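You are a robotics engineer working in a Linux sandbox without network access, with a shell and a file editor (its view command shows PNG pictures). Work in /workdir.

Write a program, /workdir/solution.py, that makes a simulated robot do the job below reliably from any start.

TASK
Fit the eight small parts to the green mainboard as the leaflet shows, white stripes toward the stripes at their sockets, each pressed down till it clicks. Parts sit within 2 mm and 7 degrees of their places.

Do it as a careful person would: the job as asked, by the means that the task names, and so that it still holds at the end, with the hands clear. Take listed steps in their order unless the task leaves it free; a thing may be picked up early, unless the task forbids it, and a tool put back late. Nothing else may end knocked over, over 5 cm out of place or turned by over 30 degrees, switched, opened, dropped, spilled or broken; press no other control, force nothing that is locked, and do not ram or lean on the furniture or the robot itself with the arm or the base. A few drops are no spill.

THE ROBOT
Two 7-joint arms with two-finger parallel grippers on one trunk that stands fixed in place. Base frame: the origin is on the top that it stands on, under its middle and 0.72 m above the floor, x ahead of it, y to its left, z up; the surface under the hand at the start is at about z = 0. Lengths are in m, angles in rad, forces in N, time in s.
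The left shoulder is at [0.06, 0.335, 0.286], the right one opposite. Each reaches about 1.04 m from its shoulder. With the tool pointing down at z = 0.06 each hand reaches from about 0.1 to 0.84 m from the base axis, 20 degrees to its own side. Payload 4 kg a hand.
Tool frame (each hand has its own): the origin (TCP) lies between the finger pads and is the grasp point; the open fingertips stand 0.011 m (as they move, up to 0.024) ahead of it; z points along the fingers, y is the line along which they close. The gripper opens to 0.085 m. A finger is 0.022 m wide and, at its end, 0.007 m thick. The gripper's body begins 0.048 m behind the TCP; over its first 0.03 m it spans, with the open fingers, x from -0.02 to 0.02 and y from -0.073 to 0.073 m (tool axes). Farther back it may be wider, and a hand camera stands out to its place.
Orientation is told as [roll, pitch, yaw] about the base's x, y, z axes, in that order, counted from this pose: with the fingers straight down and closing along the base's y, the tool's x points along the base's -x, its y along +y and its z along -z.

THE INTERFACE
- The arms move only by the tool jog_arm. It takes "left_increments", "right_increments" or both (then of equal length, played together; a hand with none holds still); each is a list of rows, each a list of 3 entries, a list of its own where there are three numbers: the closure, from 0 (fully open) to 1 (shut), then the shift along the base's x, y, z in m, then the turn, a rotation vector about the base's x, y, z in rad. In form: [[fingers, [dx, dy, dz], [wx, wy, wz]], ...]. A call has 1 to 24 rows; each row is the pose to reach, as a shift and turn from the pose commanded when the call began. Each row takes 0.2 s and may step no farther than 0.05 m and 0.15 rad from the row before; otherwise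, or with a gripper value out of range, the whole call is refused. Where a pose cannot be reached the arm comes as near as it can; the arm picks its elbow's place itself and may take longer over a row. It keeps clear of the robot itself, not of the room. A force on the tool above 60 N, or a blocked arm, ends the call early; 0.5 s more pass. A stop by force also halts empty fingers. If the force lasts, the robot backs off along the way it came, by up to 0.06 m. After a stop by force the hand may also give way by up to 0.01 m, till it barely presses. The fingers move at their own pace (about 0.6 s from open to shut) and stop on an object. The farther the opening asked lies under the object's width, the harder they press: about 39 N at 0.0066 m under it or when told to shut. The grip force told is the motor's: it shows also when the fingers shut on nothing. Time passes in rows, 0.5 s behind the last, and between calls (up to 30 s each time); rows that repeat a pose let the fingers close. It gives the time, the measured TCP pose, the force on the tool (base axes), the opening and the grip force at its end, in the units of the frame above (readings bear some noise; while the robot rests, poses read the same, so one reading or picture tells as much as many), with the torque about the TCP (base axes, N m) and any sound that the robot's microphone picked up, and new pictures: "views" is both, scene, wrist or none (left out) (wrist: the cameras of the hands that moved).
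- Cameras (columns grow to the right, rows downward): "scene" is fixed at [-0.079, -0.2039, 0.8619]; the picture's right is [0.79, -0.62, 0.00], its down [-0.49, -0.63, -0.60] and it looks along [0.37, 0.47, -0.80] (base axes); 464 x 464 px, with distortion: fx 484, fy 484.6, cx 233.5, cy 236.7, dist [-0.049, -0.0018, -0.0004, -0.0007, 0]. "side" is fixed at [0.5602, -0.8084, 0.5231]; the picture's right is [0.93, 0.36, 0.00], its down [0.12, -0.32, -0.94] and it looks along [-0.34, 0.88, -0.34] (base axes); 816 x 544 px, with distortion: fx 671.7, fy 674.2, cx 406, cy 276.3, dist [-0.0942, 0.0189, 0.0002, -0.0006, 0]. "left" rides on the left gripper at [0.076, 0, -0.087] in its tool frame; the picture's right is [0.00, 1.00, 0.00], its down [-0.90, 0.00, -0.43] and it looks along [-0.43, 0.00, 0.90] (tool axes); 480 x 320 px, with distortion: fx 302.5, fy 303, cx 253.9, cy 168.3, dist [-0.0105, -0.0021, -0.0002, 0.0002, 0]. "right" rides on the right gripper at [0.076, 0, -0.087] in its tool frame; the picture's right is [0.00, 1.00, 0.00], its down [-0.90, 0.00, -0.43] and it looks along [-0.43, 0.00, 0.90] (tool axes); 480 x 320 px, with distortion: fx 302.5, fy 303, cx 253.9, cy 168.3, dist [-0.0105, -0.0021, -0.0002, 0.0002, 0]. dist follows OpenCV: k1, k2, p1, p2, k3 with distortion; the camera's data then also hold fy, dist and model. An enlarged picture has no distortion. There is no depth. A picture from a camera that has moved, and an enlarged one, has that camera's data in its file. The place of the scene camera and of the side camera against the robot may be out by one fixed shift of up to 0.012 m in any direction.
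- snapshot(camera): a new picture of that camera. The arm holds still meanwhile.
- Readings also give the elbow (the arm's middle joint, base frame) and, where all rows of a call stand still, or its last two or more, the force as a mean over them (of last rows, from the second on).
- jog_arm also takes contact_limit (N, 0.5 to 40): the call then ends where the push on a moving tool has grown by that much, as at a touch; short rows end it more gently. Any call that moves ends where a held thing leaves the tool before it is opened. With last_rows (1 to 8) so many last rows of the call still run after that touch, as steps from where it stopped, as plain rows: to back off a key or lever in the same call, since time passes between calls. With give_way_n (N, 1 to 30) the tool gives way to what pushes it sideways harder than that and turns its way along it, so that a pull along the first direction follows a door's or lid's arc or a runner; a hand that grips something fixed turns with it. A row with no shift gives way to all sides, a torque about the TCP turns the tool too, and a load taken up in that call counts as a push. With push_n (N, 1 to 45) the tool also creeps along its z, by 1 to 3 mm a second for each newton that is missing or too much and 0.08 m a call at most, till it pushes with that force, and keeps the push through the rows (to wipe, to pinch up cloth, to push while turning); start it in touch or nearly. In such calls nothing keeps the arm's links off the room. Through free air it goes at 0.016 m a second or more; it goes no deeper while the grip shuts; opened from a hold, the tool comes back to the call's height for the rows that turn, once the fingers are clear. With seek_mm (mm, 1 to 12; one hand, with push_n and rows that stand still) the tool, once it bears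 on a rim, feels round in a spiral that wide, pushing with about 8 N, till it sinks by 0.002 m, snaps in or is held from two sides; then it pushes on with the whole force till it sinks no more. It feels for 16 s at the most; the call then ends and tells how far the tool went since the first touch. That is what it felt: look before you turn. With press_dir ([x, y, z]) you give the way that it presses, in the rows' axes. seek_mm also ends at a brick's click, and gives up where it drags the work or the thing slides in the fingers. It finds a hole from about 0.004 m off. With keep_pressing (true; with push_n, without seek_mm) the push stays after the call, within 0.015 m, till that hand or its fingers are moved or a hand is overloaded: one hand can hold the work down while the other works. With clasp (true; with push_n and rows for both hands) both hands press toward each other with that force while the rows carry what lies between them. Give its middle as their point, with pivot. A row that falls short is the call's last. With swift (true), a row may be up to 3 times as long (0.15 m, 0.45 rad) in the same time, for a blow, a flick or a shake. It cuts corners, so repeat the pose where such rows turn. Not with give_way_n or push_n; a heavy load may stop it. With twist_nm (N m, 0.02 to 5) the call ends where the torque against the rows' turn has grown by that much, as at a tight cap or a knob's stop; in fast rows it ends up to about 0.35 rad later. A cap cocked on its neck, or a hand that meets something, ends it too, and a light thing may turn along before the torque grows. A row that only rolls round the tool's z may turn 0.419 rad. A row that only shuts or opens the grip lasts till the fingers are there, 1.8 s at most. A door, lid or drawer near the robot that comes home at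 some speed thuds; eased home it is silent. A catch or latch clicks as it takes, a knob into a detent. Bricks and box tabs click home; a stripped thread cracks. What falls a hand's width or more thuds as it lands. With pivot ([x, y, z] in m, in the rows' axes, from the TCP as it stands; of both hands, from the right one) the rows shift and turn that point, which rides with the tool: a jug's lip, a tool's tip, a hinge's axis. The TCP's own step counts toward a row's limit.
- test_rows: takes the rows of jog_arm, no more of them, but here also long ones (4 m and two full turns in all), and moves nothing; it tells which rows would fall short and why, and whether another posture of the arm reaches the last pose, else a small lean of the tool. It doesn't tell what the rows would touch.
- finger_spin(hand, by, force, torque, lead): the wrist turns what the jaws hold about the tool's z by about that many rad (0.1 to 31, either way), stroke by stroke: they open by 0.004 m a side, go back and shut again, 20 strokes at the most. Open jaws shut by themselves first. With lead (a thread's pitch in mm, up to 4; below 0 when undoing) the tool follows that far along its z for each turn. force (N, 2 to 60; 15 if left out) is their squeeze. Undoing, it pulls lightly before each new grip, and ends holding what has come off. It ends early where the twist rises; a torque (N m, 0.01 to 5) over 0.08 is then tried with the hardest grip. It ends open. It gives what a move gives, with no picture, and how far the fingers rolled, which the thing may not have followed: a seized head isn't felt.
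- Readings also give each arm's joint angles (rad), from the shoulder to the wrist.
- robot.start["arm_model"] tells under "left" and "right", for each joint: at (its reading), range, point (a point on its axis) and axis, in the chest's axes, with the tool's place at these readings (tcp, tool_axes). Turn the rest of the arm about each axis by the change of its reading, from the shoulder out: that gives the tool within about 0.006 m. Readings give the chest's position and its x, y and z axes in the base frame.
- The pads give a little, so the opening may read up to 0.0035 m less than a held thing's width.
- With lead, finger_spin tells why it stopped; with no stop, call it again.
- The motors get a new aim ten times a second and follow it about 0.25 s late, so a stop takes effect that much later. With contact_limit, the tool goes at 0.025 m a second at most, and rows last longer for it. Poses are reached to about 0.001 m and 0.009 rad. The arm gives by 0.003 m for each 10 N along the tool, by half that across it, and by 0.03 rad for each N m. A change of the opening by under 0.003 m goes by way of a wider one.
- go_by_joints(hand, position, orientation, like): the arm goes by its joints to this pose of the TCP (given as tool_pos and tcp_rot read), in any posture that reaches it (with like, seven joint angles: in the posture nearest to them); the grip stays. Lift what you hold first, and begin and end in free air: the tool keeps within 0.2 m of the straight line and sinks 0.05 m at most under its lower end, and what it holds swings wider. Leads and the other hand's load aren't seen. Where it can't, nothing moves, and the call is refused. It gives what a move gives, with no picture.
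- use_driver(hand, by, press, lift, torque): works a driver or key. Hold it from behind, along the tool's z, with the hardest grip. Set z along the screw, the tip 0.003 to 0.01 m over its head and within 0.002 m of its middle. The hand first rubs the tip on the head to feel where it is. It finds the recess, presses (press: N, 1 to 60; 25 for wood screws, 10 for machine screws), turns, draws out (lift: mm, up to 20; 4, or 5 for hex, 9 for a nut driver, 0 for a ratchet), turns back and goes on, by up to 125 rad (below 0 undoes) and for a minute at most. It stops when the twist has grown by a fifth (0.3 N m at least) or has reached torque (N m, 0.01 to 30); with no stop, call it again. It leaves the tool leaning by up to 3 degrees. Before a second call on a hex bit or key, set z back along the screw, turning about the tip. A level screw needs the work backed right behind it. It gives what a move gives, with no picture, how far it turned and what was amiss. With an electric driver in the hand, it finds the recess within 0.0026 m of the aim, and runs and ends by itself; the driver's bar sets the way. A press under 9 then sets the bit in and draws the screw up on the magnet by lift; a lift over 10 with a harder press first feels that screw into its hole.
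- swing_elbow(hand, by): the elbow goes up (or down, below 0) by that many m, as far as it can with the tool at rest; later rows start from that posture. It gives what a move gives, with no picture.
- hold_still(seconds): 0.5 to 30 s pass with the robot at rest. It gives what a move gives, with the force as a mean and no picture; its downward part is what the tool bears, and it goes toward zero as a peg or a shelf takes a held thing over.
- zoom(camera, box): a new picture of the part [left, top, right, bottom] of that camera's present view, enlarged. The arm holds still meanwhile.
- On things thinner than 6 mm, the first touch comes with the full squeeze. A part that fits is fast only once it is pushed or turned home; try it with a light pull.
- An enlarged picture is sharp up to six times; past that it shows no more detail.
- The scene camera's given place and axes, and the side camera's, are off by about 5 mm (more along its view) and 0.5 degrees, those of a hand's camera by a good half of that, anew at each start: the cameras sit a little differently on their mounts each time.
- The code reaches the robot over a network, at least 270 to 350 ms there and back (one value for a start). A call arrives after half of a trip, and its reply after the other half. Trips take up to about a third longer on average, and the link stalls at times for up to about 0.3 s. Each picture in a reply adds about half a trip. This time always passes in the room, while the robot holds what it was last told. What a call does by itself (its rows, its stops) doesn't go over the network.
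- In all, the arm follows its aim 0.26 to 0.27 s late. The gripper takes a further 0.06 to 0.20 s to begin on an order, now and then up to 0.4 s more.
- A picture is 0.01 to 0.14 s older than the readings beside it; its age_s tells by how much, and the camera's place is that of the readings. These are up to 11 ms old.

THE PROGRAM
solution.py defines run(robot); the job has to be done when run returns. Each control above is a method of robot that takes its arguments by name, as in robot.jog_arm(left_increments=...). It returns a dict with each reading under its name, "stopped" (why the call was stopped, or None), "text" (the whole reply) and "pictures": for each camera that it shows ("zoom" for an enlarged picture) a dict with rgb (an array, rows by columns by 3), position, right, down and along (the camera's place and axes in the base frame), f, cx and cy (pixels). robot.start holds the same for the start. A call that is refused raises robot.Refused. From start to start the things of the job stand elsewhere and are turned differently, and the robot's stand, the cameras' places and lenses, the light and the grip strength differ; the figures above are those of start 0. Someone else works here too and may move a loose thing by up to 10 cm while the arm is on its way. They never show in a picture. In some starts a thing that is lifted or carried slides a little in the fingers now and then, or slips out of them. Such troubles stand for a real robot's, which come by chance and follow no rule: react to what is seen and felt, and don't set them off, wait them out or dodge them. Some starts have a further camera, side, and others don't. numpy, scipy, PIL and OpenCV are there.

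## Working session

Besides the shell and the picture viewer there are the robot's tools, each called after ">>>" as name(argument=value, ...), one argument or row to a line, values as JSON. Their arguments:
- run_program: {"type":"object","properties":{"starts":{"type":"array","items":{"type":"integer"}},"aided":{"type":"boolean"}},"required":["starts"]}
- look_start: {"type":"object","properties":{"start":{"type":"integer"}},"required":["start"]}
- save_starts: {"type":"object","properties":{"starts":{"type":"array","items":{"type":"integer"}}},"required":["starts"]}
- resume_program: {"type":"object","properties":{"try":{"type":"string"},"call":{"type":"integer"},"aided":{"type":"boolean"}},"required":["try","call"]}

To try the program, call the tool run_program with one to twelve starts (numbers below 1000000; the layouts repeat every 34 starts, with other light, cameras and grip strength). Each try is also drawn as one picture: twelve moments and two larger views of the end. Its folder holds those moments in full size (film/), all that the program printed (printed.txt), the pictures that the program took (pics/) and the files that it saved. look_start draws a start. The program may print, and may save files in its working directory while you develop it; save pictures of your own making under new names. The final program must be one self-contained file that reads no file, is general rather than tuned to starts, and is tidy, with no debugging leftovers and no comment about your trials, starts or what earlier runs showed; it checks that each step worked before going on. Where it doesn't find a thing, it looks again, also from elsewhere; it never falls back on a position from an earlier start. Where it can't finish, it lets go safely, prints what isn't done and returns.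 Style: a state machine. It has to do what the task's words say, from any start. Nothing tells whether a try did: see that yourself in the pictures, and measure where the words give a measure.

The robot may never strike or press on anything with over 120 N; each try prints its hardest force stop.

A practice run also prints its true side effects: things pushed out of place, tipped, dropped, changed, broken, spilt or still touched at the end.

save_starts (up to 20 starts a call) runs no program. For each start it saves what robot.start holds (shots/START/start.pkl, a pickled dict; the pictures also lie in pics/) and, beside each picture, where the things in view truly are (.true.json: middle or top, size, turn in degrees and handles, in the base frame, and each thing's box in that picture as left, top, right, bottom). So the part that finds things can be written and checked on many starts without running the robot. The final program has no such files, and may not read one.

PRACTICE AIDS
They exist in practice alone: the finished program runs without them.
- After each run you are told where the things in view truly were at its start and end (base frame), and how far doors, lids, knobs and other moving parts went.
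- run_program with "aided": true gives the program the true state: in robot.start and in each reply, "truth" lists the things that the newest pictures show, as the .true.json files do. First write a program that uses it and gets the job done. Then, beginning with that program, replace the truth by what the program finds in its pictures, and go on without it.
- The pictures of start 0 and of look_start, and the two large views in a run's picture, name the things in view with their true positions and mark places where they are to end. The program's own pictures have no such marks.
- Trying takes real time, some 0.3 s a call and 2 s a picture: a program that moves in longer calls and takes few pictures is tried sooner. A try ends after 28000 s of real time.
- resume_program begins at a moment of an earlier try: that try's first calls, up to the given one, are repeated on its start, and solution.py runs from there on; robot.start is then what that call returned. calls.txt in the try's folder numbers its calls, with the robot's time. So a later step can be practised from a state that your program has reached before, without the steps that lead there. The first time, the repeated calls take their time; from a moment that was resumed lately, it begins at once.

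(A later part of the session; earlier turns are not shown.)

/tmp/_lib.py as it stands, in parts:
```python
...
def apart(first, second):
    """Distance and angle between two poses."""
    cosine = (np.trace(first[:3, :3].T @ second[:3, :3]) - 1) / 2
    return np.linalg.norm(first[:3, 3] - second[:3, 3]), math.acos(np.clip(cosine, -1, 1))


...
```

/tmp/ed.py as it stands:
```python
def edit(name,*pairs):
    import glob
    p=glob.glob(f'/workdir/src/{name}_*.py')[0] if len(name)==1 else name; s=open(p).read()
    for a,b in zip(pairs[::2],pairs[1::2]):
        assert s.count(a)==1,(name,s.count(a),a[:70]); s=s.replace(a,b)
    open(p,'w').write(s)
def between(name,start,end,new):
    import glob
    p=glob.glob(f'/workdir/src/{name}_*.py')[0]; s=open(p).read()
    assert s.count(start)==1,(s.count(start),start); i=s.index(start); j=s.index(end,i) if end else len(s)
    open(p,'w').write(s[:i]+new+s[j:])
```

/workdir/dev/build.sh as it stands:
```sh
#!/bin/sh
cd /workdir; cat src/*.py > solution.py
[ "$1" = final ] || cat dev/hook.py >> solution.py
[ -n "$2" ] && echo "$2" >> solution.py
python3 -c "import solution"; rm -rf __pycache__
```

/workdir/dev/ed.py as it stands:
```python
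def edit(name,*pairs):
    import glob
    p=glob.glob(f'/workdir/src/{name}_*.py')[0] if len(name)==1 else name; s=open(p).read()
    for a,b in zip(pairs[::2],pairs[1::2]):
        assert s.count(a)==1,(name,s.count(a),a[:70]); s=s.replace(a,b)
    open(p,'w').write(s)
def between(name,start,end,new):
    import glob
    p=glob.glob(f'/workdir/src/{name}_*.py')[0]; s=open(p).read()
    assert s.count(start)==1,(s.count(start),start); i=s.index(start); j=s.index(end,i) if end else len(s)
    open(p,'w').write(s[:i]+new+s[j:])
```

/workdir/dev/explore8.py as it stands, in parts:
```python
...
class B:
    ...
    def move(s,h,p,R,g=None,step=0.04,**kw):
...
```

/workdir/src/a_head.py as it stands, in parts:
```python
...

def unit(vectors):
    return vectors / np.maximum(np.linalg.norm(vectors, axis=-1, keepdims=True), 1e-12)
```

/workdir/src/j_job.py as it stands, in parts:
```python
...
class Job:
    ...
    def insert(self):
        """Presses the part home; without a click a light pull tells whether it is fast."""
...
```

```bash
cd /workdir; head -c 29000 src/j_job.py
```

```text
# ---------------------------------------------------------------- the job

FOUND, SHOWN = 0.3, 0.22    # the agreement that finds a thing, and that confirms an expected one
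HOVER = 0.007               # the pins' height over the socket at the last look
MOST_SETBACKS = 9           # for one socket
STATIONS = ((0, -0.02), (-0.22, 0), (0.17, 0), (-0.1, -0.15), (0.1, -0.15), (-0.1, 0.11), (0.1, 0.11),
            (-0.26, -0.17), (-0.28, 0.15), (0.25, -0.17), (0.26, 0.13), (-0.37, 0), (0, -0.26))

State = enum.Enum("State", "FIND_BOARD PARK CALIBRATE SURVEY CHOOSE REACH GRASP LIFT CARRY ALIGN INSERT "
                           "RELEASE CHECK SET_DOWN RECOVER FINISH DONE")


def level_distance(first, second):
    return np.linalg.norm((first - second)[:2])


class Job:
    """The state machine: each state is the method of its name and returns the next state."""

    def __init__(self, robot):
        self.rig, self.bench = Rig(robot), Bench()
        self.hand = None            # the hand at work; the other one is parked
        self.calibrated = set()
        self.move = None            # the transfer under way
        self.held = None            # the pose of its part in the tool frame, while it is held
        self.taken_at = None        # the tool's pose when it gripped the part
        self.lost_near = []         # where to look first for a part that has gone
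        self.handled = False        # whether a part may have come to lie on the board
        self.presses = 0
        self.setbacks, self.shunned, self.false_spots = 0, [], []

    def run(self):
        state = State.FIND_BOARD
        while state is not State.DONE:
            try:
                state = getattr(self, state.name.lower())()
            except Setback as setback:
                print(f"{state.name}: {setback}")
                self.setbacks += 1
                if self.move is not None:
                    self.shunned.append((self.move.hand, self.move.grip.family))
                if state is State.FINISH or self.setbacks > MOST_SETBACKS + 3:
                    state = State.DONE
                else:
                    state = State.RECOVER
        self.report()

    def report(self):
        left = [SOCKETS[socket][0].name for socket in self.open_sockets()]
        print("Not fitted: " + ", ".join(left) if left else "All eight parts are fitted.")

    # What is left to do.

    def open_sockets(self):
        return [socket for socket in range(len(SOCKETS)) if socket not in self.bench.seated]

    def loose(self, kind):
        return [part for part in self.bench.loose if part.kind is kind]

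    def wanted(self, kind):
        """How many loose things of a kind there should be."""
        return 1 if kind is HOLDER else sum(SOCKETS[socket][0] is kind for socket in self.open_sockets())

    def missing(self):
        return [kind for kind in KINDS if len(self.loose(kind)) < self.wanted(kind)]

    # Moving the arms.

    def blocks_now(self, hand):
        return self.bench.standing_blocks() + arm_blocks(other_hand(hand), self.rig.joints(other_hand(hand)))

    def travel(self, hand, joints, opening=None):
        """Takes an arm to a posture along a free route, with the fingers at this opening on arrival."""
        rig = self.rig
        balls = hand_balls(round(rig.opening(hand), 3))
        if self.held is not None:
            balls = np.vstack([balls, load_balls(self.move.part.kind, self.held)])
        low = self.bench.low_blocks() if self.bench.board is not None else []
        path = route(hand, rig.joints(hand), joints, balls, self.blocks_now(hand), low)
        if path is None:
            raise Setback("there is no free route")
        rig.follow(hand, path)
        if opening is not None and abs(rig.opening(hand) - opening) > 0.002:
            rig.set_opening(hand, opening)

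    def employ(self, hand):
        """Makes this the hand at work and parks the other."""
        if self.hand not in (None, hand):
            self.travel(self.hand, self.bench.parking[self.hand])
        self.hand = hand

    def look_at(self, hand, target, distances, unlike=()):
        """Points a hand's camera at a target, turned unlike the given tool poses; tells if it can."""
        cost, joints = viewpoints(hand, target, distances, self.bench.tall_blocks(hand))
        if not len(cost):
            return False
        cost = cost + 0.35 * swing(joints, self.rig.joints(hand))
        tools = forward(hand, joints)[2]
        for tool in unlike:
            cosine = (np.einsum("nij,ij->n", tools[:, :3, :3], tool[:3, :3]) - 1) / 2
            cost += 2.5 * np.exp(2 * (cosine - 1)) + np.exp(12 * (tools[:, 2, :3] @ tool[2, :3] - 1))
        self.employ(hand)
        self.travel(hand, joints[cost.argmin()], FULL_OPENING)
        return True

    def withdraw(self):
        """Takes the hand up and back to its stand-off."""
        tool = self.rig.aim[self.hand]
        if self.rig.jog(self.hand, [shifted(tool, RISE * Z), stand_off(tool)], pace=0.012):
            raise Setback("the hand was stopped on its way up")

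    # Looking.

    def hidden(self, view, point):
        """Whether a point is out of the picture or behind the robot or something tall."""
        arms = [item for hand in HANDS for item in arm_blocks(hand, self.rig.joints(hand))
                if gap(view.eye[None], 0, [item]) > 0]
        ray = unit(point - view.eye)[None]
        return (not view.holds(view.project(point), 0.012 / view.pixel_size(point))
                or not sight_is_clear(view.eye, point + 0.01 * Z, self.bench.standing_blocks() + arms)
                or np.isfinite(cast_scene(view.cover, view.eye, ray)[0][0]))

    def identify(self, camera, kind, place):
        """Looks closely at a place for a part of a kind; notes and returns it if it is there."""
        bench = self.bench
        view = self.rig.zoom(camera, place, kind.shape.radius + 0.016)
        frame, agreement = locate_part(view, kind, place, bench.grounds(place, kind), bench.bodies())
        if agreement < FOUND:
            self.false_spots.append((kind, place))
            return None
        part = Part(kind, frame, agreement)
        rivals = [other for other in bench.loose if np.linalg.norm(other.centre - part.centre) < 0.012]
        if any(other.agreement > agreement for other in rivals):
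            return None
        bench.loose = [other for other in bench.loose if other not in rivals] + [part]
        if len(self.loose(kind)) > self.wanted(kind):
            bench.loose.remove(self.loose(kind)[0])
        return part if part in bench.loose else None

    def take_stock(self, camera, around=None):
        """Brings the list of loose parts up to date with a new picture."""
        bench, view = self.bench, self.rig.snapshot(camera)
        screens = [(LEAFLET, bench.leaflet)]
        seen = [spot for spot in spots(view, bench.board, bench.bodies(), screens) if not self.hidden(view, spot[1])]
        for part in list(bench.loose):
            there = any(kind is part.kind and np.linalg.norm(view.project(place) - view.project(part.centre))
                        * view.pixel_size(place) < 0.6 * kind.shape.radius for kind, place in seen)
            if not there and part.kind is not HOLDER and not self.hidden(view, part.centre):
                bench.loose.remove(part)
                self.identify(camera, part.kind, part.centre)
        for kind, place in seen:
            known = any(level_distance(place, part.centre) < part.kind.shape.radius for part in bench.loose)
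            tried = any(kind is other and level_distance(place, spot) < 0.015 for other, spot in self.false_spots)
            close = around is not None and level_distance(place, around) < 0.07 and self.wanted(kind)
            possible = self.handled or 0 in bench.grounds(place, kind)
            if possible and not known and not tried and (close or len(self.loose(kind)) < self.wanted(kind)):
                self.identify(camera, kind, place)
        return view

    def register(self, camera):
        """Corrects a fixed camera's pose so that it sees the board where the board is."""
        view = self.rig.zoom(camera, self.bench.board[:3, 3], 0.14)
        frame, agreement = refit_board(view, self.bench.board, 0.04, self.bench.fitted_bodies())
        if agreement > FOUND:
            self.rig.mount[camera] = shifted(view.frame, apply(self.bench.board, BOARD.centre) - apply(frame, BOARD.centre))
        return agreement > FOUND

    def look_in_hand(self):
        """Measures how the part sits in the fingers; returns the picture that showed it."""
        rig, kind = self.rig, self.move.part.kind
        if abs(rig.opening(self.hand) - self.move.grip.width) > 0.003:
            raise Setback(f"the {kind.name} has left its place in the fingers")
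        tool = rig.tool(self.hand)
        view = rig.zoom(self.hand, apply(tool @ self.held, kind.shape.centre * (1, 1, 0.5)), kind.shape.radius + 0.014)
        held, agreement = locate_held(view, kind, tool, self.held, self.bench.bodies())
        if agreement < SHOWN:
            raise Setback(f"the {kind.name} is not seen where it should be in the fingers")
        self.held = held
        return view

    def is_seated(self, socket):
        """Whether the hand's camera shows the part in its seat, the right way round."""
        kind, seat = SOCKETS[socket][0], self.bench.seat(socket)
        view = self.rig.zoom(self.hand, apply(seat, kind.shape.centre), kind.shape.radius + 0.012)
        others = [(BOARD, self.bench.board)] + self.bench.fitted_bodies(without=socket)
        frame, agreement = fit_edges([view], kind.shape, seat, slack_of([0.0015] * 3, [0.03] * 3), FINE, others)
        distance, angle = apart(frame, seat)
        return agreement > SHOWN and distance < 0.0025 and angle < 0.12

    # The states.

    def board_views(self):
        """Pictures in which to seek the board: the first ones, then new ones from elsewhere."""
        for camera in self.rig.fixed_cameras + list(HANDS):
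            yield camera, self.rig.view(camera)
        for hand, y in (("right", 0.0), ("left", 0.5), ("right", 0.25), ("right", -0.3)):
            self.bench.parking = {name: self.rig.joints(name) for name in HANDS}
            self.hand = None
            if self.look_at(hand, np.array([0.28, y, 0]), [0.48]):
                for camera in [hand] + self.rig.fixed_cameras:
                    yield camera, self.rig.snapshot(camera)

    def find_board(self):
        for camera, view in self.board_views():
            guess, agreement = locate_board(view)
            if agreement > 0.2:
                frame, agreement = refit_board(self.rig.zoom(camera, guess[:3, 3], 0.13), guess, 0.006)
                if agreement > FOUND:
                    self.bench.board = level(frame)
                    return State.PARK
        print("The mainboard was not found.")
        return State.DONE

    def park(self):
        """Finds the leaflet and clears both arms away from the board."""
        rig, bench = self.rig, self.bench
        bench.leaflet = locate_leaflet([rig.view(camera) for camera in rig.fixed_cameras], bench.board)[0]
        self.hand = None
        for hand in sorted(HANDS, key=lambda name: -level_distance(rig.tool(name)[:3, 3], bench.board[:3, 3])):
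            bench.parking[hand] = parking_posture(hand, bench.standing_blocks(), bench.board, rig.joints(hand))
            self.travel(hand, bench.parking[hand])
        bench.leaflet = locate_leaflet([rig.snapshot(camera) for camera in rig.fixed_cameras], bench.board)[0]
        return State.CALIBRATE

    def calibrate(self):
        """Measures the board and the mount of a hand's camera from several sides."""
        rig, bench = self.rig, self.bench
        target = apply(bench.board, BOARD.centre)
        hand = self.move.hand if self.move else min(
            HANDS, key=lambda name: abs(level_distance(SHOULDER[name], target) - 0.42))
        tools, sightings, views, guess = [], [], [], bench.board
        while len(sightings) < 4 and len(tools) < 7:
            if not self.look_at(hand, apply(guess, BOARD.centre), [0.21, 0.26] if sightings else [0.3], tools):
                break
            view = rig.snapshot(hand)
            tools.append(rig.tool(hand))
            span = 0.02 if sightings or self.calibrated else 0.06
            frame, agreement = refit_board(view, guess, span, bench.fitted_bodies())
            if agreement > FOUND:
                sightings.append((tools[-1], inverse(view.frame) @ frame))
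                views.append(view)
                guess = level(frame)
        if len(sightings) < 3:
            raise Setback(f"the {hand} hand's camera did not see the board from enough sides")
        mount, board, scatter = calibrate_mount(sightings, guess)
        if scatter > 12:
            raise Setback("the views of the board do not agree")
        rig.mount[hand], bench.board = mount, board
        first, self.move = not self.calibrated, None
        self.calibrated.add(hand)
        if not first:
            return State.CHOOSE
        for view, (tool, _) in zip(views, sightings):
            view.frame = tool @ mount
        fixed = [rig.view(camera) for camera in rig.fixed_cameras if self.register(camera)]
        frame, agreement = locate_leaflet(fixed + views, board)
        if agreement > 0.1:
            bench.leaflet = frame
        return State.SURVEY

    def survey(self):
        """Looks over the table from one station after another till all parts are known."""
        bench = self.bench
        targets = [apply(bench.board, (x, y, 0.02)) for x, y in STATIONS]
        if self.lost_near:
            targets = self.lost_near + sorted(targets, key=lambda target: level_distance(target, self.lost_near[0]))
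        self.false_spots, self.lost_near = [], []
        distances = [0.36, 0.3, 0.25] if self.setbacks % 2 == 0 else [0.27, 0.22]
        for target in targets:
            hands = sorted(self.calibrated, key=lambda name: name != self.hand) + list(set(HANDS) - self.calibrated)
            if any(self.look_at(hand, target, distances) for hand in hands):
                self.take_stock(self.hand)
            if not self.missing():
                return State.CHOOSE
        self.travel(self.hand, bench.parking[self.hand])
        for camera in self.rig.fixed_cameras:
            if self.missing():
                self.take_stock(camera)
        kind = SOCKETS[self.open_sockets()[0]][0]
        if not self.loose(kind):
            self.setbacks += 2
            raise Setback(f"no {kind.name} was found")
        return State.CHOOSE

    def choose(self):
        """Plans the next transfer, in the leaflet's order."""
        self.move, sockets = None, self.open_sockets()
        if not sockets or self.setbacks > MOST_SETBACKS:
            return State.FINISH
        kind = SOCKETS[sockets[0]][0]
        if not self.loose(kind):
            return State.SURVEY
        arms = {hand: (self.rig.joints(hand), OTHER_HAND_COST * ((hand != self.hand) + (hand not in self.calibrated)))
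                for hand in HANDS}
        sockets = [socket for socket in sockets if SOCKETS[socket][0] is kind]
        self.move = plan_transfer(self.bench, self.loose(kind), sockets, arms, self.shunned)
        if self.move is None:
            self.lost_near = [self.loose(kind)[0].centre]
            self.bench.loose.remove(self.loose(kind)[0])
            raise Setback(f"no way was found to take the {kind.name}")
        return State.REACH if self.move.hand in self.calibrated else State.CALIBRATE

    def reach(self):
        """Goes to the stand-off and looks whether the part and its neighbours lie as planned."""
        move, bench = self.move, self.bench
        self.employ(move.hand)
        self.travel(move.hand, move.joints, move.grip.width + move.grip.spare)
        planned = move.part
        bench.loose.remove(planned)
        move.part = self.identify(move.hand, planned.kind, planned.centre)
        before = list(bench.loose)
        self.false_spots = [spot for spot in self.false_spots if spot[0] is not planned.kind]
        self.take_stock(move.hand, around=planned.centre)
        if move.part is None:
            self.lost_near = [planned.centre]
            raise Setback(f"the {planned.kind.name} is no longer where it was")
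        if planned.kind.symmetric and apart(move.part.frame, planned.frame)[1] > 2.5:
            move.part.frame = move.part.frame @ pose(rotation=HALF_TURN)
        distance, angle = apart(move.part.frame, planned.frame)
        newcomers = [part for part in bench.loose if part not in before
                     and level_distance(part.centre, planned.centre) < 0.1]
        if distance > 0.004 or angle > 0.12 or newcomers or move.part not in bench.loose:
            self.setbacks += 0.5
            return State.CHOOSE
        return State.GRASP

    def grasp(self):
        """Comes down over the part, feeling its way, and shuts the fingers."""
        rig, hand, move = self.rig, self.hand, self.move
        target = move.part.frame @ move.grip.tool
        if rig.jog(hand, [stand_off(target), shifted(target, RISE * Z)], pace=0.012, contact_limit=5):
            raise Setback("the hand met something on its way to the part")
        rig.settle(hand, shifted(target, RISE * Z), 1.0 * MM)
        balls = hand_balls(move.grip.width)
        on_table = (carried(target, balls)[:, 2] - balls[:, 3]).min() < 1.5 * MM
        depth = rig.tool(hand)[2, 3] - target[2, 3] + 1.2 * MM * on_table
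        rig.jog(hand, [shifted(rig.aim[hand], -depth * Z)], pace=0.002, contact_limit=3)
        if rig.tool(hand)[2, 3] - target[2, 3] > 2.5 * MM:
            raise Setback("the fingers came down on something")
        rig.set_opening(hand, 0)
        self.taken_at = rig.tool(hand)
        if abs(rig.opening(hand) - move.grip.width) > 2 * MM:
            raise Setback(f"the fingers did not close on the {move.part.kind.name} as planned")
        slip = (inverse(self.taken_at) @ target)[:3, 3] * (1, 0, 1)
        self.held = shifted(inverse(move.grip.tool), slip)
        self.bench.loose.remove(move.part)
        return State.LIFT

    def lift(self):
        """Lifts the part, unless it proves to be fast in its socket, and looks how it is held."""
        rig, hand, move = self.rig, self.hand, self.move
        tool = rig.aim[hand]
        if rig.jog(hand, [shifted(tool, RISE * Z)], pace=0.002, contact_limit=5):
            for socket in self.open_sockets():
                if SOCKETS[socket][0] is move.part.kind and any(
                        apart(seat, move.part.frame) < (0.003, 0.15) for seat in self.bench.seats(socket)):
                    move.socket = socket
                    return State.RELEASE
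            raise Setback(f"the {move.part.kind.name} did not come up with the hand")
        if rig.jog(hand, [stand_off(tool)], pace=0.012):
            raise Setback(f"the lift of the {move.part.kind.name} was stopped")
        self.look_in_hand()
        return State.CARRY

    def carry(self):
        """Takes the part to the stand-off over its goal."""
        move, hand = self.move, self.hand
        tall, low = self.bench.tall_blocks(hand), self.bench.low_blocks()
        grips = [Grip(inverse(self.held), move.grip.width), move.grip]
        cost, joints = visit_costs(hand, move.part.kind, grips, move.goal, tall, low, TIGHT)
        cost = cost + 0.2 * swing(joints, self.rig.joints(hand)) + [[0], [1]]
        if not np.isfinite(cost).any():
            raise Setback("the goal cannot be reached with this grip")
        self.travel(hand, joints[np.unravel_index(cost.argmin(), cost.shape)])
        self.presses = 0
        return State.SET_DOWN if move.socket is None else State.ALIGN

    def align(self):
        """Hovers over the socket and sets the part true to it by what one picture shows of both."""
        rig, hand, bench, move = self.rig, self.hand, self.bench, self.move
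        kind, seat = move.part.kind, move.goal
        for _ in range(4):
            hover = shifted(seat @ inverse(self.held), (kind.plug + HOVER) * Z)
            if rig.jog(hand, [hover], pace=0.012, contact_limit=5):
                raise Setback("the hand was stopped on its way to the socket")
            view = self.look_in_hand()
            others = bench.fitted_bodies() + [(kind.shape, rig.tool(hand) @ self.held)]
            board, agreement = fit_edges([view], BOARD, bench.board, slack_of([0.001, 0.001, 0.0001], [0.0003] * 3),
                                         FINE, others)
            if agreement > FOUND:
                seat = board @ inverse(bench.board) @ move.goal
            target = seat @ inverse(self.held)
            balls = hand_balls(move.grip.width, TIGHT)
            if gap(carried(move.goal @ inverse(self.held), balls), balls[:, 3], bench.low_blocks()) < -1.0 * MM:
                raise Setback("the part sits so that the fingers would meet the board's fittings")
            distance, angle = apart(shifted(target, (kind.plug + HOVER) * Z), hover)
            if distance < 0.003 and angle < 0.08:
                break
        low_hover = shifted(target, (kind.plug + 0.003) * Z)
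        if not rig.jog(hand, [low_hover], pace=0.003, contact_limit=4):
            rig.settle(hand, low_hover, 0.8 * MM)
        return State.INSERT

    def insert(self):
        """Presses the part home; without a click a light pull tells whether it is fast."""
        rig, hand, move = self.rig, self.hand, self.move
        rig.press_down(hand, 25 + 7 * self.presses, 3 + self.presses)
        self.presses += 1
        if abs(rig.opening(hand) - move.grip.width) > 0.003:
            raise Setback(f"the {move.part.kind.name} has left its place in the fingers")
        if rig.clicked:
            return State.RELEASE
        height = (rig.tool(hand) @ self.held)[2, 3] - move.goal[2, 3]
        rise = max(move.part.kind.plug + HOVER - height, 0.004)
        caught = rig.jog(hand, [shifted(rig.aim[hand], rise * Z)], pace=0.001, contact_limit=5)
        if caught and rig.force(hand)[2] < 0 and height < 0.0015:
            return State.RELEASE
        if self.presses < 3:
            return State.ALIGN
        raise Setback(f"the {move.part.kind.name} does not go into its socket")

    def release(self):
        self.rig.set_opening(self.hand, self.move.grip.width + TIGHT)
        self.held = None
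        self.withdraw()
        return State.CHOOSE if self.move.socket is None else State.CHECK

    def check(self):
        """Confirms by picture that the part that clicked is in its seat."""
        socket = self.move.socket
        place = apply(self.bench.seat(socket), SOCKETS[socket][0].shape.centre)
        self.bench.seated.add(socket)
        if not (self.is_seated(socket) or self.look_at(self.hand, place, [0.2, 0.25], [self.rig.tool(self.hand)])
                and self.is_seated(socket)):
            self.bench.seated.remove(socket)
            self.lost_near = [place]
            raise Setback(f"the {SOCKETS[socket][0].name} is not seen in its seat")
        self.setbacks, self.shunned, self.handled = 0, [], False
        return State.CHOOSE

    def set_down(self):
        """Lowers the part till it touches the table."""
        rig, hand, move = self.rig, self.hand, self.move
        if self.presses == 0:
            self.look_in_hand()
        target = move.goal @ inverse(self.held)
        if not rig.jog(hand, [shifted(target, 0.008 * Z)], pace=0.012, contact_limit=4):
            rig.jog(hand, [shifted(target, -0.002 * Z)], pace=0.001, contact_limit=2)
        self.bench.loose.append(Part(move.part.kind, move.goal))
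        self.setbacks += 0.5
        return State.RELEASE

    def recover(self):
        """Gets the hand free and empty after a setback."""
        rig, hand, move = self.rig, self.hand, self.move
        self.handled = True
        if self.bench.board is None:
            return State.FIND_BOARD
        if len(self.bench.parking) < len(HANDS) or hand is None:
            return State.PARK
        if self.held is not None and rig.opening(hand) > 0.003 and self.setbacks <= MOST_SETBACKS + 2:
            return self.put_aside()
        if self.held is not None:
            ends = np.array([rig.tool(hand)[:3, 3], move.part.centre]) * (1, 1, 0) + 0.02 * Z
            self.lost_near = [ends.mean(0), *ends] if level_distance(*ends) > 0.1 else [ends[0]]
            self.held = None
        if rig.closure[hand] == 1 and move is not None:
            rig.set_opening(hand, max(rig.opening(hand), move.grip.width) + TIGHT)
        if rig.tool(hand)[2, 3] < 0.09:
            self.withdraw()
        return State.CHOOSE if self.calibrated else State.CALIBRATE

    def put_aside(self):
        """Turns the transfer under way into one that sets the held part down on the table."""
        rig, hand, move = self.rig, self.hand, self.move
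        tool = rig.aim[hand]
        if tool[2, 3] < 0.1 and rig.jog(hand, [shifted(tool, RISE * Z), stand_off(tool)], pace=0.006, contact_limit=8):
            self.held = None
            raise Setback("the held part does not come free")
        move.socket, self.presses = None, 1
        place = resting_place(self.bench, hand, move.part, Grip(inverse(self.held), move.grip.width), rig.joints(hand))
        move.goal, joints = place or (self.taken_at @ self.held, move.joints)
        self.travel(hand, joints)
        return State.SET_DOWN

    def finish(self):
        """Looks over the whole board once more and takes the hands clear."""
        bench = self.bench
        if not self.open_sockets() and self.look_at(self.hand, apply(bench.board, BOARD.centre), [0.26, 0.32]):
            view = self.rig.snapshot(self.hand)
            for socket in sorted(bench.seated):
                others = [(BOARD, bench.board)] + bench.fitted_bodies(without=socket)
                slack = slack_of([0.001] * 3, [0.02] * 3)
                agreement = fit_edges([view], SOCKETS[socket][0].rough, bench.seat(socket), slack, FINE[:2], others)[1]
                if agreement < SHOWN and not self.is_seated(socket):
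                    print(f"The {SOCKETS[socket][0].name} clicked but is not clearly seen in its seat.")
        self.travel(self.hand, bench.parking[self.hand])
        return State.DONE


def run(robot):
    Job(robot).run()
```

```bash
cd /workdir; export OMP_NUM_THREADS=1 OPENBLAS_NUM_THREADS=1; python3 - <<'E'
import sys; sys.path.insert(0,'dev')
from ed import *
edit('j', "apart(seat, move.part.frame) < (0.003, 0.15) for seat", "alike(seat, move.part.frame, 0.003, 0.15) for seat")
edit('a', '''def unit(vectors):''', '''def alike(first, second, distance, angle):
    """Whether two poses differ by less than a distance and an angle."""
    return bool(np.all(np.less(apart(first, second), (distance, angle))))


def unit(vectors):''')
E
dev/build.sh dev "_TRUTH = True"
```

```text
(no output)
```

>>> run_program(
  starts=[4,1,9,22],
  aided=true,
)

```text
start 4: the program ran to its end; ended at 685 s after 268 calls; force stops 0; side effects: none; picture: runs/010_start4/film.png
truly, at the start (base frame, m): driver module middle [0.33, 0.477, 0.012], turned 74.0 degrees; driver module middle [0.225, 0.509, 0.012], turned 9.0 degrees; driver module middle [0.147, 0.228, 0.012], turned -11.0 degrees; processor module middle [0.179, 0.18, 0.01], turned 101.0 degrees; plug-in relay middle [0.183, 0.304, 0.017], turned -55.0 degrees; flat fuse middle [0.425, 0.161, 0.002], turned -14.0 degrees; motor connector middle [0.419, 0.436, 0.011], turned -179.0 degrees; power connector middle [0.169, 0.103, 0.011], turned -126.0 degrees; thumb nut middle [0.355, -0.084, 0.022], turned -90.0 degrees; ring roller middle [0.301, -0.072, 0.019], turned -90.0 degrees; thumb nut middle [0.355, -0.136, 0.022], turned -90.0 degrees; ring roller middle [0.263, -0.072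, 0.019], turned -90.0 degrees; ring roller middle [0.301, -0.11, 0.019], turned -90.0 degrees; peg holder middle [0.315, -0.11, 0.008], turned -90.0 degrees; ring roller middle [0.263, -0.11, 0.019], turned -90.0 degrees; ring roller middle [0.301, -0.148, 0.019], turned -90.0 degrees
truly, at the end (base frame, m): driver module middle [0.331, 0.235, 0.031], turned -90.0 degrees; driver module middle [0.331, 0.311, 0.031], turned -90.0 degrees; driver module middle [0.331, 0.273, 0.031], turned -90.0 degrees; processor module middle [0.282, 0.309, 0.03], turned -90.0 degrees; plug-in relay middle [0.33, 0.195, 0.036], turned -90.0 degrees; flat fuse middle [0.254, 0.08, 0.002], turned -90.0 degrees; motor connector middle [0.419, 0.436, 0.011], turned -179.0 degrees; power connector middle [0.169, 0.103, 0.011], turned -126.0 degrees
#109 power connector at [198. 101.  12.] [0.0] -> c [166.8 103.8  10.5] 0. ] yaw -127.1 tilt 0.0 a 0.63
CHOOSE t652.5 cpu197
    plan_transfer [0.4s] flat fuse left socket 5 cost 4.2 (0, 320, -1) tilt 47/40 tip [ 0.   6.  10.2] goal [277.  271.9  20.1] yaw -90.2 tilt 0.1
REACH t652.5 cpu198
      truth [('flat fuse', [0.254, 0.08, 0.002], -90.0, 87)]
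    locate_part [0.6s] #110 flat fuse at [254.  80.   2.] [0.0] -> c [253.7  80.    2.1]  1.7] yaw 89.4 tilt 87.1 a 0.50
    spots [0.7s] #111 26
      truth [('flat fuse', [0.254, 0.08, 0.002], -90.0, 87)]
    locate_part [0.8s] #112 flat fuse at [278.  81.  12.] [0.0] -> c [253.8  80.    2.1]  1.7] yaw 89.6 tilt 87.1 a 0.65
      truth [('power con', [0.169, 0.103, 0.011], -126.0, 0)]
    locate_part [0.8s] #113 power connector at [196. 101.  12.] [0.0] -> c [166.9 103.8  10.5] 0. ] yaw -125.7 tilt 0.0 a 0.64
CHOOSE t659.2 cpu201
    plan_transfer [0.2s] flat fuse left socket 5 cost 4.2 (0, 320, -1) tilt 47/40 tip [ 0.   6.  10.2] goal [277.  271.9  20.1] yaw -90.2 tilt 0.1
REACH t659.2 cpu201
      truth [('flat fuse', [0.254, 0.08, 0.002], -90.0, 87)]
    locate_part [0.8s] #114 flat fuse at [254.  80.   2.] [0.0] -> c [253.7  80.    2.1]  1.7] yaw 89.4 tilt 87.1 a 0.50
    spots [0.6s] #115 26
      truth [('flat fuse', [0.254, 0.08, 0.002], -90.0, 87)]
    locate_part [0.8s] #116 flat fuse at [278.  81.  12.] [0.0] -> c [253.8  80.    2.1]  1.7] yaw 89.6 tilt 87.1 a 0.63
      truth [('power con', [0.169, 0.103, 0.011], -126.0, 0)]
    locate_part [0.6s] #117 power connector at [198. 101.  12.] [0.0] -> c [166.8 103.8  10.5] 0. ] yaw -125.6 tilt 0.0 a 0.64
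CHOOSE t665.3 cpu204
    plan_transfer [0.2s] flat fuse left socket 5 cost 4.2 (0, 320, -1) tilt 47/40 tip [ 0.   6.  10.2] goal [277.  271.9  20.1] yaw -90.2 tilt 0.1
REACH t665.3 cpu204
      truth [('flat fuse', [0.254, 0.08, 0.002], -90.0, 87)]
    locate_part [0.9s] #118 flat fuse at [254.  80.   2.] [0.0] -> c [253.6  80.    2.1]  1.7] yaw 89.5 tilt 87.1 a 0.50
    spots [0.6s] #119 26
      truth [('flat fuse', [0.254, 0.08, 0.002], -90.0, 87)]
    locate_part [0.8s] #120 flat fuse at [278.  81.  12.] [0.0] -> c [253.8  80.    2.1]  1.7] yaw 89.5 tilt 87.1 a 0.66
      truth [('power con', [0.169, 0.103, 0.011], -126.0, 0)]
    locate_part [0.6s] #121 power connector at [198. 101.  12.] [0.0] -> c [166.8 103.9  10.5] 0. ] yaw -125.7 tilt 0.0 a 0.64
CHOOSE t671.2 cpu207
FINISH t671.2 cpu207
Not fitted: flat fuse, motor connector, power connector

start 1: the program ran to its end; ended at 128 s after 29 calls; force stops 0; side effects: none; picture: runs/010_start1/film.png
truly, at the start (base frame, m): driver module middle [0.328, 0.413, 0.012], turned -60.0 degrees; driver module middle [0.08, 0.514, 0.012], turned 67.0 degrees; driver module middle [0.422, 0.31, 0.012], turned -46.0 degrees; processor module middle [0.435, 0.368, 0.01], turned 43.0 degrees; plug-in relay middle [0.444, 0.203, 0.017], turned -98.0 degrees; flat fuse middle [0.191, 0.179, 0.002], turned -23.0 degrees; motor connector middle [0.229, 0.213, 0.011], turned 106.0 degrees; power connector middle [0.106, 0.151, 0.011], turned -129.0 degrees; thumb nut middle [0.355, -0.084, 0.022], turned -90.0 degrees; ring roller middle [0.301, -0.072, 0.019], turned -90.0 degrees; thumb nut middle [0.355, -0.136, 0.022], turned -90.0 degrees; ring roller middle [0.263, -0.072, 0.019], turned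 -90.0 degrees; ring roller middle [0.301, -0.11, 0.019], turned -90.0 degrees; fuse holder middle [0.27, 0.405, 0.007], turned -90.0 degrees; peg holder middle [0.315, -0.11, 0.008], turned -90.0 degrees; ring roller middle [0.263, -0.11, 0.019], turned -90.0 degrees
truly, at the end (base frame, m): driver module middle [0.328, 0.413, 0.012], turned -60.0 degrees; driver module middle [0.08, 0.514, 0.012], turned 67.0 degrees; driver module middle [0.422, 0.31, 0.012], turned -46.0 degrees; processor module middle [0.435, 0.368, 0.01], turned 43.0 degrees; plug-in relay middle [0.444, 0.203, 0.017], turned -98.0 degrees; flat fuse middle [0.191, 0.179, 0.002], turned -23.0 degrees; motor connector middle [0.229, 0.213, 0.011], turned 106.0 degrees; power connector middle [0.106, 0.151, 0.011], turned -129.0 degrees; fuse holder middle [0.27, 0.405, 0.007], turned -90.0 degrees; mainboard leaflet middle [0.597, 0.225, 0.133], turned -97.0 degrees; ring roller middle [0.301, -0.072, 0.019], turned -90.0 degrees; ring roller middle [0.263, -0.072, 0.019], turned -90.0 degrees; thumb nut middle [0.355, -0.084, 0.022], turned -90.0 degrees; ring roller middle [0.301, -0.11, 0.019], turned -90.0 degrees; ring roller middle [0.263, -0.11, 0.019], turned -90.0 degrees; peg holder middle [0.315, -0.11, 0.008], turned -90.0 degrees
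fit_board [1.9s] #5 [299.2 252.8   6.9] yaw -90.1 tilt 0.4 a 0.73
    refit_board [1.6s] #6 [303.2 259.2   9. ] yaw -89.9 tilt 0.3 a 0.69
    locate_leaflet [8.6s] [572. 223. 134.] [503.5 233.1   2.4] yaw -97.1 tilt 62.4 a 0.36
SURVEY t91.2 cpu45
    spots [0.7s] #7 33
      truth [('power con', [0.106, 0.151, 0.011], -129.0, 0)]
    locate_part [1.0s] #8 power connector at [109. 154.  11.] [0.0] -> c [105.  150.9  10.5] 0. ] yaw -129.2 tilt 0.0 a 0.62
      truth [('driver mo', [0.422, 0.31, 0.012], -46.0, 0)]
    locate_part [2.1s] #9 driver module at [423. 310.  12.] [0.0] -> c [422.5 310.   11.5] -0. ] yaw -46.1 tilt 0.0 a 0.77
      truth [('flat fuse', [0.191, 0.179, 0.002], -23.0, 87)]
    locate_part [0.8s] #10 flat fuse at [195. 177.  12.] [0.0] -> c [190.6 179.6   2.1] 1.7] yaw -22.4 tilt 87.1 a 0.55
      truth [('plug-in r', [0.444, 0.203, 0.017], -98.0, 0)]
    locate_part [7.9s] #11 relay at [439. 202.  12.] [0.0] -> c [444.2 203.1  16.5] -0. ] yaw -98.3 tilt 0.0 a 0.47
      truth [('driver mo', [0.422, 0.31, 0.012], -46.0, 0)]
Traceback (most recent call last):
  File "solution.py", line 1960, in run
    try: job.run()
         ~~~~~~~^^
  File "solution.py", line 1419, in run
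    state = getattr(self, state.name.lower())()
  File "solution.py", line 1930, in w
    print(f"{name.upper()} t{self.rig.reading['clock']} cpu{_time.process_time():.0f}"); return f(self)
                                                                                                ~^^^^^^
  File "solution.py", line 1655, in survey
    self.take_stock(self.hand)
    ~~~~~~~~~~~~~~~^^^^^^^^^^^
  File "solution.py", line 1540, in take_stock
    self.identify(camera, kind, place)
    ~~~~~~~~~~~~~^^^^^^^^^^^^^^^^^^^^^
  File "solution.py", line 1510, in identify
    frame, agreement = locate_part(view, kind, place, bench.grounds(place, kind), bench.bodies())
                       ~~~~~~~~~~~^^^^^^^^^^^^^^^^^^^^^^^^^^^^^^^^^^^^^^^^^^^^^^^^^^^^^^^^^^^^^^^
  File "solution.py", line 1903, in w
    t = _time.process_time(); r = f(*a, **k); print(f"    {name} [{_time.process_time()-t:.1f}s]", show(r, *a, **k)); return r
                                  ~^^^^^^^^^
  File "solution.py", line 608, in locate_part
    frame, agreement = fit_edges([view], kind.shape, frame, slack, np.r_[[3 * MM] * raised, FINE], others)
                                                                         ~~~~~~~~~^~~~~~~~
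TypeError: can't multiply sequence by non-int of type 'numpy.bool'

start 9: the program ran to its end; ended at 868 s after 305 calls; force stops 0; side effects: none; picture: runs/010_start9/film.png
truly, at the start (base frame, m): driver module middle [0.189, 0.554, 0.012], turned -88.0 degrees; driver module middle [0.366, 0.393, 0.012], turned -124.0 degrees; driver module middle [0.246, 0.156, 0.012], turned -143.0 degrees; processor module middle [0.286, 0.659, 0.01], turned 88.0 degrees; plug-in relay middle [0.268, 0.5, 0.017], turned 169.0 degrees; flat fuse middle [0.389, 0.543, 0.002], turned 9.0 degrees; motor connector middle [0.361, 0.435, 0.011], turned -169.0 degrees; power connector middle [0.316, 0.205, 0.011], turned 177.0 degrees; thumb nut middle [0.255, 0.016, 0.022], turned -90.0 degrees; thumb nut middle [0.255, -0.036, 0.022], turned -90.0 degrees; mainboard leaflet middle [0.528, 0.379, 0.133], turned -91.0 degrees; ring roller middle [0.201, 0.028, 0.019], turned -90.0 degrees; ring roller middle [0.201, -0.01, 0.019], turned -90.0 degrees; reducer leaflet middle [0.529, -0.175, 0.133], turned -90.0 degrees; peg holder middle [0.215, -0.01, 0.008], turned -90.0 degrees; ring roller middle [0.201, -0.048, 0.019], turned -90.0 degrees
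truly, at the end (base frame, m): driver module middle [0.231, 0.411, 0.031], turned -90.0 degrees; driver module middle [0.231, 0.373, 0.031], turned -90.0 degrees; driver module middle [0.231, 0.335, 0.031], turned -90.0 degrees; processor module middle [0.182, 0.409, 0.03], turned -90.0 degrees; plug-in relay middle [0.23, 0.295, 0.036], turned -90.0 degrees; flat fuse middle [0.177, 0.372, 0.03], turned -90.0 degrees; motor connector middle [0.175, 0.333, 0.03], turned -91.0 degrees; power connector middle [0.175, 0.295, 0.03], turned -91.0 degrees
yaw -168.8 tilt 0.0 a 0.50
GRASP t709.3 cpu199
LIFT t721.0 cpu199
      truth [('motor con', [0.365, 0.412, 0.079], -169.0, 0)]
    locate_held [0.0s] #81 d [-1.21 -0.09  0.89] rot [-0.004 -0.012  0.004] a 0.60 | c [365.  413.   78.8] 3] yaw -168.4 tilt 0.6 prior c [365.2 411.5  78.7]
CARRY t725.3 cpu199
ALIGN t729.0 cpu199
      truth [('motor con', [0.175, 0.333, 0.044], -91.0, 1)]
    locate_held [0.0s] #82 d [-0.28 -0.07  0.38] rot [-0.001  0.015 -0.   ] a 0.63 | c [173.6 332.8  44.2] .7] yaw -90.6 tilt 1.1 prior c [174.1 332.7  44.3]
INSERT t736.4 cpu199
      t743.5 jog {'push_n': 25, 'seek_mm': 3} err [-1.1  1.  -9.9] rot 0.045 F [-0.3, -0.1, 2.3] w 0.0204 snap [-0.0012, 0.0001, -0.007] stopped in row 3 (left hand): it sank and bears again, or is held from two sides; the comm 
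RELEASE t743.5 cpu199
CHECK t747.6 cpu199
      truth [('motor con', [0.175, 0.333, 0.03], -91.0, 4)]
    seated? #83 [-0.1  0.   0.3] [-0.006 -0.003 -0.007] a 0.53
CHOOSE t747.6 cpu199
    plan_transfer [3.8s] power connector right socket 7 cost 1.7 (0, 350, 1) tilt 10/10 tip [ 0.   3.2 10. ] goal [174.8 294.7  19.6] yaw -90.5 tilt 0.1
REACH t747.6 cpu203
      truth [('power con', [0.316, 0.205, 0.011], 177.0, 0)]
    locate_part [1.0s] #84 power connector at [316. 204.  11.] [0.0] -> c [315.6 204.7  10.5]  0. ] yaw 176.4 tilt 0.0 a 0.52
    spots [0.9s] #85 14
GRASP t805.0 cpu228
LIFT t817.6 cpu228
      truth [('power con', [0.315, 0.198, 0.086], 175.0, 1)]
    locate_held [0.1s] #86 d [-1.28 -0.18  0.57] rot [-0.003 -0.02  -0.   ] a 0.47 | c [315.5 199.3  86. ] .5] yaw 176.2 tilt 1.2 prior c [315.2 198.   86.3]
CARRY t822.0 cpu228
ALIGN t827.6 cpu228
      truth [('power con', [0.176, 0.294, 0.045], -91.0, 2)]
    locate_held [0.1s] #87 d [-0.31  0.09  0.3 ] rot [-0.001  0.016 -0.001] a 0.44 | c [174.2 294.2  44.2] .7] yaw -90.4 tilt 1.0 prior c [174.5 294.3  44.5]
INSERT t832.9 cpu228
      t837.3 jog {'push_n': 25, 'seek_mm': 3} err [ -0.6   0.3 -11.2] rot 0.032 F [0.1, -0.7, 1.4] w 0.015 snap [0.0008, -0.0001, -0.0058] stopped in row 3 (right hand): it sank and bears again, or is held from two sides; the com 
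RELEASE t837.3 cpu228
CHECK t841.4 cpu228
      truth [('power con', [0.175, 0.295, 0.03], -91.0, 2)]
    seated? #88 [-0.4  0.3  0.3] [-0.003  0.001 -0.001] a 0.59
CHOOSE t841.4 cpu228
FINISH t841.4 cpu228
      t868.3 joints {} err [-0.6  0.3 -0.4] rot 0.004 F [-0.1, -0.1, -0.1] w 0.0851    [ 0.36 -0.01  0.36  0.02  0.   -0.01  0.  ]
All eight parts are fitted.

start 22: the program ran to its end; ended at 660 s after 221 calls; force stops 0; side effects: none; picture: runs/010_start22/film.png
truly, at the start (base frame, m): driver module middle [0.078, 0.126, 0.012], turned 178.0 degrees; driver module middle [0.179, 0.213, 0.012], turned 37.0 degrees; driver module middle [0.328, -0.044, 0.012], turned 168.0 degrees; processor module middle [0.095, 0.073, 0.01], turned 18.0 degrees; plug-in relay middle [0.236, 0.168, 0.017], turned 7.0 degrees; flat fuse middle [0.064, 0.03, 0.002], turned 46.0 degrees; motor connector middle [0.337, -0.202, 0.011], turned 47.0 degrees; power connector middle [0.224, -0.173, 0.011], turned -96.0 degrees; mainboard leaflet middle [0.519, -0.084, 0.133], turned -93.0 degrees; reducer leaflet middle [0.529, -0.525, 0.133], turned -90.0 degrees; thumb nut middle [0.255, -0.334, 0.022], turned -90.0 degrees; thumb nut middle [0.255, -0.386, 0.022], turned -90.0 degrees; fuse holder middle [0.17, 0.155, 0.007], turned -90.0 degrees; ring roller middle [0.201, -0.322, 0.019], turned -90.0 degrees; peg holder middle [0.215, -0.36, 0.008], turned -90.0 degrees; ring roller middle [0.201, -0.36, 0.019], turned -90.0 degrees
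truly, at the end (base frame, m): driver module middle [0.231, 0.061, 0.031], turned -90.0 degrees; driver module middle [0.231, 0.023, 0.031], turned -90.0 degrees; driver module middle [0.231, -0.015, 0.031], turned -90.0 degrees; processor module middle [0.182, 0.059, 0.03], turned -90.0 degrees; plug-in relay middle [0.23, -0.055, 0.036], turned -90.0 degrees; flat fuse middle [0.177, 0.022, 0.029], turned -90.0 degrees; motor connector middle [0.175, -0.017, 0.03], turned -90.0 degrees; power connector middle [0.175, -0.055, 0.03], turned -90.0 degrees
5s] #58 2
GRASP t543.8 cpu181
LIFT t555.6 cpu181
      truth [('motor con', [0.337, -0.201, 0.087], 47.0, 0)]
    locate_held [0.0s] #59 d [-0.77  0.33  1.03] rot [ 0.003 -0.001 -0.002] a 0.66 | c [ 336.5 -200.9   86.7] 6.2] yaw 47.0 tilt 0.2 prior c [ 337.3 -201.2   87.7]
CARRY t560.0 cpu181
ALIGN t571.6 cpu181
      truth [('motor con', [0.175, -0.018, 0.044], -90.0, 0)]
    locate_held [0.1s] #60 d [ 0.32 -0.03 -0.43] rot [-0.002 -0.     0.001] a 0.60 | c [175.6 -17.9  42.9] .4] yaw -90.0 tilt 0.3 prior c [175.9 -17.8  42.5]
INSERT t577.1 cpu181
      t581.4 jog {'push_n': 25, 'seek_mm': 3} err [ 0.1  0.4 -9.8] rot 0.003 F [-0.3, 0.9, 1.7] w 0.0207 snap [0.0001, 0.0002, -0.0046] stopped in row 3 (right hand): it sank and bears again, or is held from two sides; the com 
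RELEASE t581.4 cpu181
CHECK t585.8 cpu181
      truth [('motor con', [0.175, -0.017, 0.03], -90.0, 0)]
    seated? #61 [-1.1 -0.3  0.2] [-0.001  0.001 -0.001] a 0.78
CHOOSE t585.8 cpu181
    plan_transfer [4.2s] power connector right socket 7 cost 1.2 (1, 340, 1) tilt 20/20 tip [ 5.4 -0.  13.5] goal [175.2 -55.2  19. ] yaw -90.0 tilt 0.1
REACH t585.8 cpu185
      truth [('power con', [0.224, -0.173, 0.011], -96.0, 0)]
    locate_part [1.0s] #62 power connector at [ 225. -175.   11.] [0.0] -> c [ 224.  -173.4   10.5]  0. ] yaw -95.7 tilt 0.0 a 0.61
    spots [0.8s] #63 2
GRASP t597.9 cpu187
LIFT t608.3 cpu187
      truth [('power con', [0.226, -0.158, 0.084], -96.0, 0)]
    locate_held [0.1s] #64 d [-0.28  0.33  0.17] rot [ 0.005 -0.    -0.003] a 0.42 | c [ 226.  -158.2   84.5] .9] yaw -95.7 tilt 0.4 prior c [ 225.7 -157.8   84.5]
CARRY t612.5 cpu187
ALIGN t615.1 cpu187
      truth [('power con', [0.174, -0.054, 0.043], -90.0, 1)]
    locate_held [0.1s] #65 d [-0.09  0.01  0.4 ] rot [-0.     0.011  0.001] a 0.50 | c [174.2 -54.9  42.6] .1] yaw -90.2 tilt 0.7 prior c [174.2 -54.7  43. ]
INSERT t621.6 cpu188
      t625.9 jog {'push_n': 25, 'seek_mm': 3} err [ -0.6   0.  -10.6] rot 0.009 F [-1.2, -0.5, 0.8] w 0.0127 snap [-0.0001, 0.0003, -0.0052] stopped in row 3 (right hand): it sank and bears again, or is held from two sides; the com 
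RELEASE t625.9 cpu188
CHECK t630.0 cpu188
      truth [('power con', [0.175, -0.055, 0.03], -90.0, 1)]
    seated? #66 [-0.4  0.1  0.1] [0.    0.002 0.004] a 0.74
CHOOSE t630.0 cpu188
FINISH t630.0 cpu188
      t659.6 joints {} err [0.1 0.3 0.3] rot 0.004 F [-0.6, -0.7, -0.3] w 0.0851    [ 0.39 -0.01  0.39  0.01  0.    0.    0.  ]
All eight parts are fitted.
```

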